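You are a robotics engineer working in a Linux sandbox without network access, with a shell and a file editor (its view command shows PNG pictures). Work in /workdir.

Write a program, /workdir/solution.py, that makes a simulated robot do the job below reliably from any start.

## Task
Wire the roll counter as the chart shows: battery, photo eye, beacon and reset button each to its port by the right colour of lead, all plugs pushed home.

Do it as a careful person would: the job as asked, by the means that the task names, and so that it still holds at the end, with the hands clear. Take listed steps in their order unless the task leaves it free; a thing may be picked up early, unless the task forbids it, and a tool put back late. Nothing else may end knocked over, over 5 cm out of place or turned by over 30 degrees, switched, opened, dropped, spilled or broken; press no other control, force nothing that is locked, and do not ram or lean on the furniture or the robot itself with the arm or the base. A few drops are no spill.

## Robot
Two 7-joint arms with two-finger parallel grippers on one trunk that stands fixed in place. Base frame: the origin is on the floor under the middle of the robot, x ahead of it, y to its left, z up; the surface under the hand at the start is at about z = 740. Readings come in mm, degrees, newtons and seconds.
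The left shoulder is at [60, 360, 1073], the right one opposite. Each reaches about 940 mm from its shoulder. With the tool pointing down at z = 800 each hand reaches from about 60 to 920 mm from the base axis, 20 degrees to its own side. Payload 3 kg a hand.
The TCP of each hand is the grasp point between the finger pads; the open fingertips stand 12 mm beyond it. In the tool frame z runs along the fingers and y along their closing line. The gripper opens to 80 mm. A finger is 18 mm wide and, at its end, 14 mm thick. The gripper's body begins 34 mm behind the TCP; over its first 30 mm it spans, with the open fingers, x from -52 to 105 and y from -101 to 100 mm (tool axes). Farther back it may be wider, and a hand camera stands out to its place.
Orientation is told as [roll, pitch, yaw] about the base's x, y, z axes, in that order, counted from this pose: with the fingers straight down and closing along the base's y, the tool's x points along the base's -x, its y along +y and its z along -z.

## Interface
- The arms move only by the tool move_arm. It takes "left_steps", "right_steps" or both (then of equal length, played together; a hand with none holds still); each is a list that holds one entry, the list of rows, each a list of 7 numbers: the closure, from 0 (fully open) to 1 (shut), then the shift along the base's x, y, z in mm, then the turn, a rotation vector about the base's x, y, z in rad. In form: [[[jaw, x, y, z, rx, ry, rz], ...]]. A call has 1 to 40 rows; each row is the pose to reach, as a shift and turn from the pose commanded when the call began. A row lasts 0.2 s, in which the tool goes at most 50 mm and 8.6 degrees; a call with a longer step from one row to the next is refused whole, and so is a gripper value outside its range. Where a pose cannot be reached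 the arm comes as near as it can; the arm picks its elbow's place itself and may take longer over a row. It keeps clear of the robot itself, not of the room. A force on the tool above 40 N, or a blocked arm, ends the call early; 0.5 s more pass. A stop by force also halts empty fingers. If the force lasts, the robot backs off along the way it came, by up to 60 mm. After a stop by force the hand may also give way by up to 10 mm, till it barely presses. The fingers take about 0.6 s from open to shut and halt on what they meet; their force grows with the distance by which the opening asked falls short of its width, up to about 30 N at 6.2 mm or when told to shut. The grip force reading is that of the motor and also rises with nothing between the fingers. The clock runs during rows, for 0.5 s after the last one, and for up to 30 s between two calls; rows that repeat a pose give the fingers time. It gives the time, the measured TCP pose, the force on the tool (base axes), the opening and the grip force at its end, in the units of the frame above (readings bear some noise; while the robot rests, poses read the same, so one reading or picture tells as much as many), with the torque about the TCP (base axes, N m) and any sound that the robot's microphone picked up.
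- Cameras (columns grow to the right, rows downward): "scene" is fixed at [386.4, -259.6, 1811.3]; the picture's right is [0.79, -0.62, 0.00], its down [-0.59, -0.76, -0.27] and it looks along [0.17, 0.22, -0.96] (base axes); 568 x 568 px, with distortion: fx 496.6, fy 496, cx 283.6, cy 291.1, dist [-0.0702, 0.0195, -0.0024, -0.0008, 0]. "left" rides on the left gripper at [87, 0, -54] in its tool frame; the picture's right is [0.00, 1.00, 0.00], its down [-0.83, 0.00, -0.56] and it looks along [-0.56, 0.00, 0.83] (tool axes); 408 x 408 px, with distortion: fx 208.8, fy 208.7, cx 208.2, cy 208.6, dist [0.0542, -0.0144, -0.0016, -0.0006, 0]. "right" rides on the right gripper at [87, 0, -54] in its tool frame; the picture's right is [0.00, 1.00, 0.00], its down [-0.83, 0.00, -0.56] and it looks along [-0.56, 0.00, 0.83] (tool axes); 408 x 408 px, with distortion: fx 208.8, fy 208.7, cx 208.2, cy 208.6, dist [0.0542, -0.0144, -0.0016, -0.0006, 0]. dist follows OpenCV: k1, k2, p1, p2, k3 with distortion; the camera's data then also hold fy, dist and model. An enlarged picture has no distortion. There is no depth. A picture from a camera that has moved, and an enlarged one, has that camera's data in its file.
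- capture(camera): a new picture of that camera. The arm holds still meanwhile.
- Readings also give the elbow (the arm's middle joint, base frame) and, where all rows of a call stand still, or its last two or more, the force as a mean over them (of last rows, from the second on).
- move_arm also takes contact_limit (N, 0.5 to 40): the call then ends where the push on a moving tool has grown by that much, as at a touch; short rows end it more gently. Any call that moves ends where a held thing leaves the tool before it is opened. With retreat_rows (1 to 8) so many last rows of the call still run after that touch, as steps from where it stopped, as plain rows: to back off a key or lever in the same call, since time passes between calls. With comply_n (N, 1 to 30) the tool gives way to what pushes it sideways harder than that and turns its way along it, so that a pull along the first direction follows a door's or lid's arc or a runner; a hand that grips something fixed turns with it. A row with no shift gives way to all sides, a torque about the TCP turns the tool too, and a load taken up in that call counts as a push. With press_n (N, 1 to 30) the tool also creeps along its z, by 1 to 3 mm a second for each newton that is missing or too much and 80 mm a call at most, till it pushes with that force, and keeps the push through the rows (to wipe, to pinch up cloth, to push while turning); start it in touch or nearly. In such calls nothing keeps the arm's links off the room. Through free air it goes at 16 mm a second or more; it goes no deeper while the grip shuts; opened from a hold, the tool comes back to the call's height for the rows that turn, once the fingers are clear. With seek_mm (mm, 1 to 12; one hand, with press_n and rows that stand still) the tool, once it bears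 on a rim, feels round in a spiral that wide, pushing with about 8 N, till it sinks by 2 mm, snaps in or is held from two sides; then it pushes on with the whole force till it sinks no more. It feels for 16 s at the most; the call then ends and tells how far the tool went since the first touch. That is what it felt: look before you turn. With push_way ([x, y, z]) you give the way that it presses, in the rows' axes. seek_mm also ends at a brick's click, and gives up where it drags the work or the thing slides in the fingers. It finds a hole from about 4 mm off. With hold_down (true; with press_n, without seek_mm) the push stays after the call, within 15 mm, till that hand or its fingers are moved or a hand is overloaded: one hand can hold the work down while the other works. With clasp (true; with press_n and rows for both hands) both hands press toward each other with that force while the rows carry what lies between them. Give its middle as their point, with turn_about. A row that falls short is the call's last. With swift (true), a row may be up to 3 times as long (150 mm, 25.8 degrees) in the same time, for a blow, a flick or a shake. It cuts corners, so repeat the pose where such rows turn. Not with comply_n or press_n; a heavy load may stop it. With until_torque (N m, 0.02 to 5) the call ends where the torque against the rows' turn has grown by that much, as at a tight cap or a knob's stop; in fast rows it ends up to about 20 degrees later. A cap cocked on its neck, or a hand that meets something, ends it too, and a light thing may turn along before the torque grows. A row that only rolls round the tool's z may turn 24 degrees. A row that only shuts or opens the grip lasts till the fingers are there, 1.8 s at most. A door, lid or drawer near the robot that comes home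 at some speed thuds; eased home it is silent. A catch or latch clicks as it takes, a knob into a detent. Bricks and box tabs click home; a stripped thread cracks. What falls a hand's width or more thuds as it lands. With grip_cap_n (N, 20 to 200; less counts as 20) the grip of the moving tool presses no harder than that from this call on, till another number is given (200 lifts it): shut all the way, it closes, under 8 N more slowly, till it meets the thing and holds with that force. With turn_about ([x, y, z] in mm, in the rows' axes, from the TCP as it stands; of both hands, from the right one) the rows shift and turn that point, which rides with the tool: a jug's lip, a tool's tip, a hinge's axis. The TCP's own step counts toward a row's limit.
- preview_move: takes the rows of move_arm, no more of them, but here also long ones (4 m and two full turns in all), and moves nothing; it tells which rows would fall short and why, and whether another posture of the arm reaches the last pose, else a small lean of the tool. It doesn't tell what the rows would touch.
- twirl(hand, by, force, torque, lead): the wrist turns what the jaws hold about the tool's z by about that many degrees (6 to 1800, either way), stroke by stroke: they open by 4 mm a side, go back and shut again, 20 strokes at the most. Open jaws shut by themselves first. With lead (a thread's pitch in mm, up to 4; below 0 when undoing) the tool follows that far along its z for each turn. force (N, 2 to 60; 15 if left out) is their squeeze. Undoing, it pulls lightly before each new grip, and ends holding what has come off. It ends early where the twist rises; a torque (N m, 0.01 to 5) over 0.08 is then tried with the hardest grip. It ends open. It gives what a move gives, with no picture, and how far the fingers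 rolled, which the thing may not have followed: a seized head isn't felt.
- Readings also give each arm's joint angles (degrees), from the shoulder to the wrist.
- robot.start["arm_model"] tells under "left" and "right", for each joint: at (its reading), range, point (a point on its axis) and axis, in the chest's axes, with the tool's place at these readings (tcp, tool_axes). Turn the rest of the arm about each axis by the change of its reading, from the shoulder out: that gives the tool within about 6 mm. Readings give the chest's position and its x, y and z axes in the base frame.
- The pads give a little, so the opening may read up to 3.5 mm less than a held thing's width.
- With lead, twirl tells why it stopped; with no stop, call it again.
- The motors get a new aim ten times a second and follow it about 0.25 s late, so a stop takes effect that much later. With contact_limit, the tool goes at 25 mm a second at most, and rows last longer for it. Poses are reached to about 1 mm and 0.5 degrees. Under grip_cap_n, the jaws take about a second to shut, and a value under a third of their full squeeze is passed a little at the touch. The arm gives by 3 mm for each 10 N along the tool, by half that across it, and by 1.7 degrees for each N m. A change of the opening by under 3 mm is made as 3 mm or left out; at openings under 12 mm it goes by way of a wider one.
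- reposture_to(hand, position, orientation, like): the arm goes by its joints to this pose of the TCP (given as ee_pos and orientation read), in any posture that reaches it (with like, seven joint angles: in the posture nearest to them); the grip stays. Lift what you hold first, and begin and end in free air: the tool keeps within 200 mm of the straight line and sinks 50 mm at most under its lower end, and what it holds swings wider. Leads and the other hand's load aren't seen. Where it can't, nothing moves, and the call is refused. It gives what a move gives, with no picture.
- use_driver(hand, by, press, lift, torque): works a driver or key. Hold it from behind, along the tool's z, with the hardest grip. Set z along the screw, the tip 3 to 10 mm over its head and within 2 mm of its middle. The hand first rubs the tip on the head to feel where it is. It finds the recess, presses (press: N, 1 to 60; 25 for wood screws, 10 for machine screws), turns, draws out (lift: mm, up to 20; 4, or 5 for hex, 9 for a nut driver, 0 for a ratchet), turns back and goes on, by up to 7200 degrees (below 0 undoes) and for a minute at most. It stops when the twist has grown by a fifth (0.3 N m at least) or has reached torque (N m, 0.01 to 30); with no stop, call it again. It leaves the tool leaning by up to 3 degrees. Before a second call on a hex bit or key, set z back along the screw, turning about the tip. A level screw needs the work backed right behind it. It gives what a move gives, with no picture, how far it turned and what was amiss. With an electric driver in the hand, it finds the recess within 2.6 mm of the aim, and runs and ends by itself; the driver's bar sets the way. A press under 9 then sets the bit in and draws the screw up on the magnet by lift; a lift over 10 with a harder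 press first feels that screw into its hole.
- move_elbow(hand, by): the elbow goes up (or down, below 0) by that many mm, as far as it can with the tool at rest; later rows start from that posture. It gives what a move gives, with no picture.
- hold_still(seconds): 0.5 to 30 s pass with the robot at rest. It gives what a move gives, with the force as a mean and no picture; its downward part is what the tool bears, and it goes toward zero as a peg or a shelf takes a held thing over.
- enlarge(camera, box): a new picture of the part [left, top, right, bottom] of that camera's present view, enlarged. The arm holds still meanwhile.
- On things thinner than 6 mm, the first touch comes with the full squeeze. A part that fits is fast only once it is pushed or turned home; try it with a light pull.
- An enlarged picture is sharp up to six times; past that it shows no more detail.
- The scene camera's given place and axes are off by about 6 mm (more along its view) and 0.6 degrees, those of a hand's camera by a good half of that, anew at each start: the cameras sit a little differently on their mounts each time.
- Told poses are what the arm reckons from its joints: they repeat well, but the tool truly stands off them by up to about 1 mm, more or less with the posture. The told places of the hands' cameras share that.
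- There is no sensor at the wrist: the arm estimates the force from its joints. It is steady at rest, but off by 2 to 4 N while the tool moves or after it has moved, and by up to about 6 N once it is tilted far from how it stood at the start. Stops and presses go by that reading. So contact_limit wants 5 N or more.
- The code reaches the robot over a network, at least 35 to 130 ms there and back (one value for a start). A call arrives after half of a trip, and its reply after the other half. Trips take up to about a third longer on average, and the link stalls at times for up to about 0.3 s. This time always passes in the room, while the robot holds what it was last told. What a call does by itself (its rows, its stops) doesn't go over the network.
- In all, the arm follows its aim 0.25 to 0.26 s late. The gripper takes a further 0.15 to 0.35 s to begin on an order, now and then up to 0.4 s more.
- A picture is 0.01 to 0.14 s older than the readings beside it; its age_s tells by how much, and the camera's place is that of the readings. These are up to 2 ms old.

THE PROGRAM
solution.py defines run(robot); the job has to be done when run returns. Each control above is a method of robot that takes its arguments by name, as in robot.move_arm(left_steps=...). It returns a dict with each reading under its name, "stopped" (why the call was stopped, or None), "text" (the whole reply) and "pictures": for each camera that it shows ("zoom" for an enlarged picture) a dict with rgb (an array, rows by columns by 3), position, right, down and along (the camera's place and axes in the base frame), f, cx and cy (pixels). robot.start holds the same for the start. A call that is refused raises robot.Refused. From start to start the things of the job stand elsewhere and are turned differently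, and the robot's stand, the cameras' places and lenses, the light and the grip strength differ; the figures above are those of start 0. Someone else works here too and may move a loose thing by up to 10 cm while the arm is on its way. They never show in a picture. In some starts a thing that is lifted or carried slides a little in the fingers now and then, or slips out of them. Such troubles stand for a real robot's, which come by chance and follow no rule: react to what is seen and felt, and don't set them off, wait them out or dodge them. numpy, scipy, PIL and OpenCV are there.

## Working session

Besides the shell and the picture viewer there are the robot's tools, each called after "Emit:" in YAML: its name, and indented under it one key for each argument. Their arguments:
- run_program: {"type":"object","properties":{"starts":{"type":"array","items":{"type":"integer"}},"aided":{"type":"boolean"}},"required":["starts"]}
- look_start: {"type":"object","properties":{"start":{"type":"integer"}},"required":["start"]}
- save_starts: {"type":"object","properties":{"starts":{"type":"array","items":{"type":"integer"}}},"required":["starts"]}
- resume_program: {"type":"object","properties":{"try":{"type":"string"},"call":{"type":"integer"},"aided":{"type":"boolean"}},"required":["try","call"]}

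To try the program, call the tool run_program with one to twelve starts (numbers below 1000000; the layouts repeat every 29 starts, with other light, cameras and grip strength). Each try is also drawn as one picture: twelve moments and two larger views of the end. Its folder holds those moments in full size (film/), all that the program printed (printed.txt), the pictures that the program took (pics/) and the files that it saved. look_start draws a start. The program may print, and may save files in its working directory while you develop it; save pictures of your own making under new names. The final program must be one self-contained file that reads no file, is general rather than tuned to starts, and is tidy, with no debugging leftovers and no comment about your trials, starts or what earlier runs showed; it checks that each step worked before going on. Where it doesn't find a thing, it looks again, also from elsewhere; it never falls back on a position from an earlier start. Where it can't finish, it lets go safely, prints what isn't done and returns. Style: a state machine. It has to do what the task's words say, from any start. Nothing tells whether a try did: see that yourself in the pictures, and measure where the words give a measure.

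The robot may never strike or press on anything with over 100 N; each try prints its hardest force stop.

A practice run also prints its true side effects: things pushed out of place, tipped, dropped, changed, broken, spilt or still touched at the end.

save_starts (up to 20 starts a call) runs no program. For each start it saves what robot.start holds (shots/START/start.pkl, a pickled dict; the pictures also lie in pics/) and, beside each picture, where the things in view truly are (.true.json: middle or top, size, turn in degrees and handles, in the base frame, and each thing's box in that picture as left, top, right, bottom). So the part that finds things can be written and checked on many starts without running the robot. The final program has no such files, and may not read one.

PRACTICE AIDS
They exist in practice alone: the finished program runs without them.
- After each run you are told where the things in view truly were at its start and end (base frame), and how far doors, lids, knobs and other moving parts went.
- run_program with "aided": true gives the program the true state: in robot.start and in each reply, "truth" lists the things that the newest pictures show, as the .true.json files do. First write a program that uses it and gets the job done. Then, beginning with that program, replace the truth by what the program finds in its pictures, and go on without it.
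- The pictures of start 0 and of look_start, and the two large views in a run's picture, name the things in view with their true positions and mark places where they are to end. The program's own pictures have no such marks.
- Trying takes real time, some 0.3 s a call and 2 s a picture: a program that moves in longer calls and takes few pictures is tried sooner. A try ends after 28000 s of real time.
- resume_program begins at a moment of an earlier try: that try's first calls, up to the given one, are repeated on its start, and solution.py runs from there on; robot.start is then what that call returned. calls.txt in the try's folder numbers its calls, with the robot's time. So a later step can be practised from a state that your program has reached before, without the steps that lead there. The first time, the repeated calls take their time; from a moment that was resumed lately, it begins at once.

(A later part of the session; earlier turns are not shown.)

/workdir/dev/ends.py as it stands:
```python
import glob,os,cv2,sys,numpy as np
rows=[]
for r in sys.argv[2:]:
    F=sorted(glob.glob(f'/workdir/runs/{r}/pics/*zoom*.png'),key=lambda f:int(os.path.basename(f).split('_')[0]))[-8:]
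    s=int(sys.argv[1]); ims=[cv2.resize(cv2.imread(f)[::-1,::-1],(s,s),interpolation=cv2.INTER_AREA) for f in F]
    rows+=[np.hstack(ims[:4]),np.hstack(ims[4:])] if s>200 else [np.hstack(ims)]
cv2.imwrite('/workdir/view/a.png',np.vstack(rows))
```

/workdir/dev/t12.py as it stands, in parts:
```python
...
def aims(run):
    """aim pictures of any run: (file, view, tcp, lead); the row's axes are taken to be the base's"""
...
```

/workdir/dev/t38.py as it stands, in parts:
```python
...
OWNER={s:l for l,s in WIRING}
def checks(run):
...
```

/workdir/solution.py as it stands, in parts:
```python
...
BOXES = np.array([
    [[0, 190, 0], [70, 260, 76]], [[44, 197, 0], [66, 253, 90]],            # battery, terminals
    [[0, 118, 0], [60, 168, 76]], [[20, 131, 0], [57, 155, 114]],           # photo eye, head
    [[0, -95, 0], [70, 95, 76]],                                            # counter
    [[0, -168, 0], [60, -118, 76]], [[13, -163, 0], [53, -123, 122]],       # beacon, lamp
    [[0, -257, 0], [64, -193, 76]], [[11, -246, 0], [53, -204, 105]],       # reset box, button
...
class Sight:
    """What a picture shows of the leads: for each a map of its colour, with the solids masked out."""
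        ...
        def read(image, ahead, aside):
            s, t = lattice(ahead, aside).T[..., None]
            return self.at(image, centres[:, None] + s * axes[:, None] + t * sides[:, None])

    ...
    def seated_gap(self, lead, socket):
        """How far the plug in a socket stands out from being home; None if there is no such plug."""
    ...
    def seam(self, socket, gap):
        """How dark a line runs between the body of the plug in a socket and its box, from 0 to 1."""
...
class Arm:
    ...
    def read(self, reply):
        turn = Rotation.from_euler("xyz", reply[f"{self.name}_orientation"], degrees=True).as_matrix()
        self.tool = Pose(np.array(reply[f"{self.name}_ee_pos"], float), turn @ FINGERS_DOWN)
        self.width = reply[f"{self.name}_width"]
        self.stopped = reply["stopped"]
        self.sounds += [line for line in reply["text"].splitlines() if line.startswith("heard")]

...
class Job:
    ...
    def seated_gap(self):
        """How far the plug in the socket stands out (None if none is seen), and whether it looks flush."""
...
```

```bash
cd /workdir; wc -c runs/056_*/printed.txt; md5sum solution.py dev/final_054.py runs/056_start799744/solution.py; python3 dev/ends.py 190 $(for s in 339066 837585 457313 467620 33365 924645 449981 649121 750408 799744; do echo 056_start$s; done)
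cat > dev/t59.py <<'E'
"""per try: last seam and gap of each socket, repeated checks, and how many in-hand looks each socket took"""
exec(open('dev/t38.py').read().split("def one(run)")[0])
def one(run):
    last={}; n=0
    for f,v,s in checks(run):
        S=Sight(v,BOXES); g=S.seated_gap(OWNER[s],s); n+=1
        last[s]=(g,None if g is None else round(float(S.seam(s,g)),2))
    return run,n,len(last),max(x[1] for x in last.values()),max(x[0] for x in last.values()),len(aims(run))
if __name__=='__main__':
    runs=[os.path.basename(d) for d in sorted(glob.glob('runs/05[456]_*'))]
    cv2.setNumThreads(1)
    with Pool(2) as p:
        for o in p.map(one,runs,1): print(o[0],'checks',o[1],'sockets',o[2],'max seam',o[3],'max gap',o[4],'in-hand looks',o[5])
E
python3 dev/t59.py
```

```text
0 runs/056_start33365/printed.txt
0 runs/056_start339066/printed.txt
0 runs/056_start449981/printed.txt
0 runs/056_start457313/printed.txt
0 runs/056_start467620/printed.txt
0 runs/056_start649121/printed.txt
0 runs/056_start750408/printed.txt
0 runs/056_start799744/printed.txt
0 runs/056_start837585/printed.txt
0 runs/056_start924645/printed.txt
0 total
75152e0d7dece9beb66472d728f04f9d  solution.py
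75152e0d7dece9beb66472d728f04f9d  dev/final_054.py
75152e0d7dece9beb66472d728f04f9d  runs/056_start799744/solution.py
054_start186800 checks 8 sockets 8 max seam 0.07 max gap -0.25 in-hand looks 10
054_start26940 checks 8 sockets 8 max seam 0.08 max gap 0.5 in-hand looks 9
054_start3708 checks 8 sockets 8 max seam 0.09 max gap -1.0 in-hand looks 8
054_start499226 checks 8 sockets 8 max seam 0.08 max gap 0.75 in-hand looks 8
054_start508052 checks 8 sockets 8 max seam 0.07 max gap 1.75 in-hand looks 9
054_start531332 checks 8 sockets 8 max seam 0.11 max gap 1.25 in-hand looks 9
054_start691220 checks 8 sockets 8 max seam 0.08 max gap 0.75 in-hand looks 10
054_start717462 checks 9 sockets 8 max seam 0.07 max gap 1.75 in-hand looks 8
054_start73344 checks 8 sockets 8 max seam 0.1 max gap -0.5 in-hand looks 8
054_start834900 checks 8 sockets 8 max seam 0.08 max gap -0.25 in-hand looks 8
055_start262210 checks 8 sockets 8 max seam 0.1 max gap 0.5 in-hand looks 8
055_start326160 checks 8 sockets 8 max seam 0.14 max gap 0.25 in-hand looks 8
055_start398279 checks 8 sockets 8 max seam 0.11 max gap 0.5 in-hand looks 8
055_start42000 checks 8 sockets 8 max seam 0.1 max gap 1.75 in-hand looks 10
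055_start438638 checks 8 sockets 8 max seam 0.1 max gap 0.5 in-hand looks 8
055_start464248 checks 8 sockets 8 max seam 0.11 max gap -0.75 in-hand looks 9
055_start52090 checks 8 sockets 8 max seam 0.07 max gap 1.75 in-hand looks 8
055_start723086 checks 8 sockets 8 max seam 0.08 max gap -0.0 in-hand looks 8
055_start725996 checks 8 sockets 8 max seam 0.12 max gap 0.5 in-hand looks 9
055_start852212 checks 8 sockets 8 max seam 0.08 max gap -0.0 in-hand looks 8
056_start33365 checks 8 sockets 8 max seam 0.09 max gap -0.0 in-hand looks 9
056_start339066 checks 8 sockets 8 max seam 0.09 max gap 0.25 in-hand looks 8
056_start449981 checks 8 sockets 8 max seam 0.09 max gap -0.5 in-hand looks 13
056_start457313 checks 8 sockets 8 max seam 0.09 max gap 1.0 in-hand looks 8
056_start467620 checks 8 sockets 8 max seam 0.06 max gap 0.75 in-hand looks 8
056_start649121 checks 8 sockets 8 max seam 0.08 max gap 0.75 in-hand looks 8
056_start750408 checks 8 sockets 8 max seam 0.08 max gap 0.5 in-hand looks 12
056_start799744 checks 8 sockets 8 max seam 0.1 max gap 0.5 in-hand looks 8
056_start837585 checks 8 sockets 8 max seam 0.09 max gap 0.75 in-hand looks 11
056_start924645 checks 8 sockets 8 max seam 0.07 max gap 1.0 in-hand looks 8
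```

View /workdir/view/a.png

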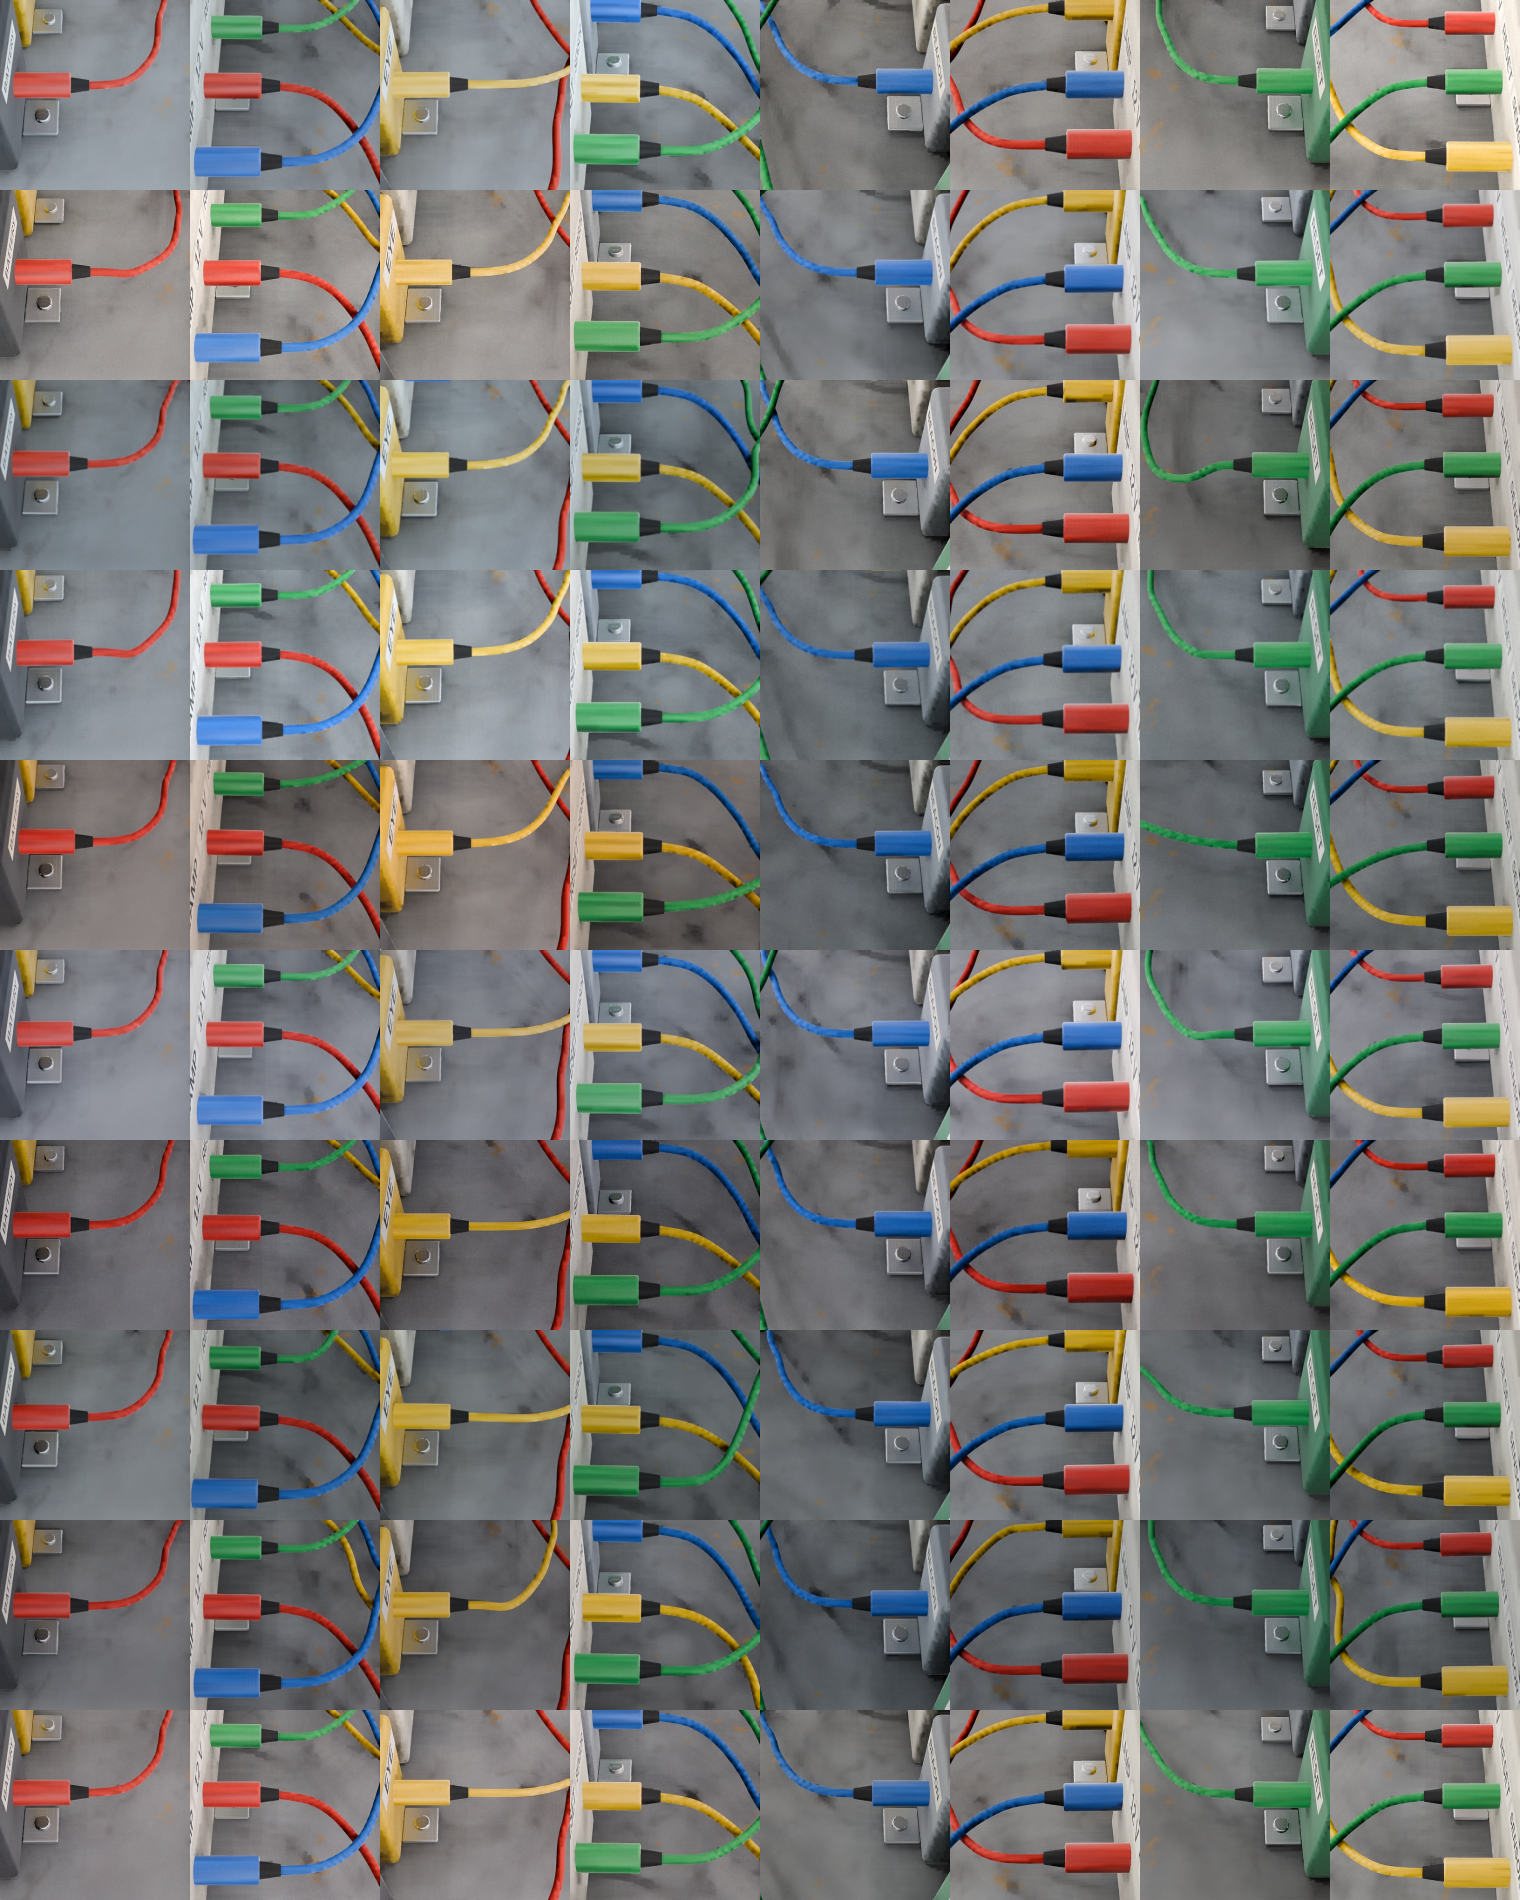

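View /workdir/runs/056_start750408/film.png

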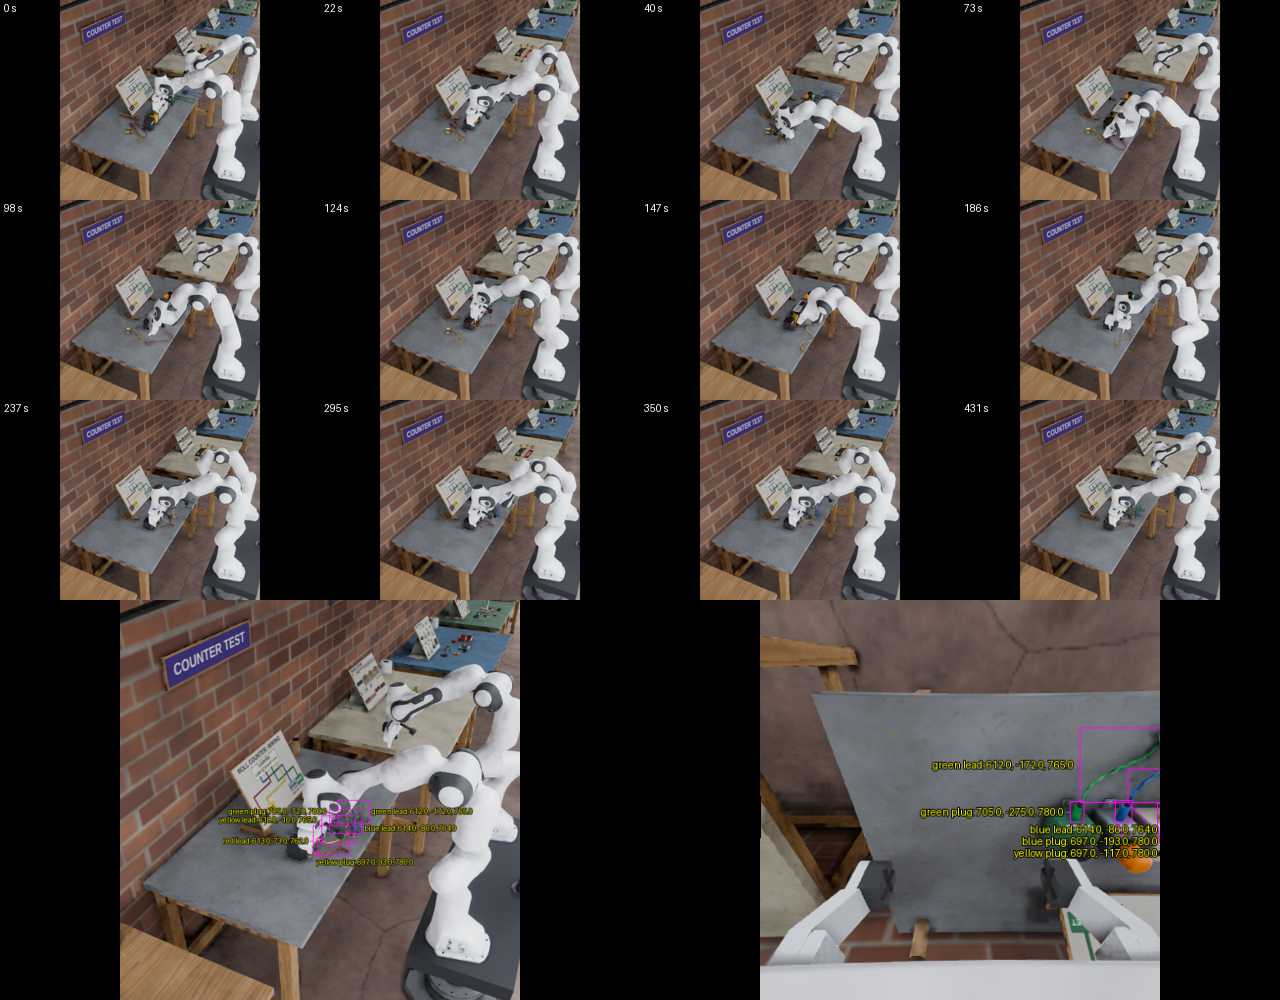

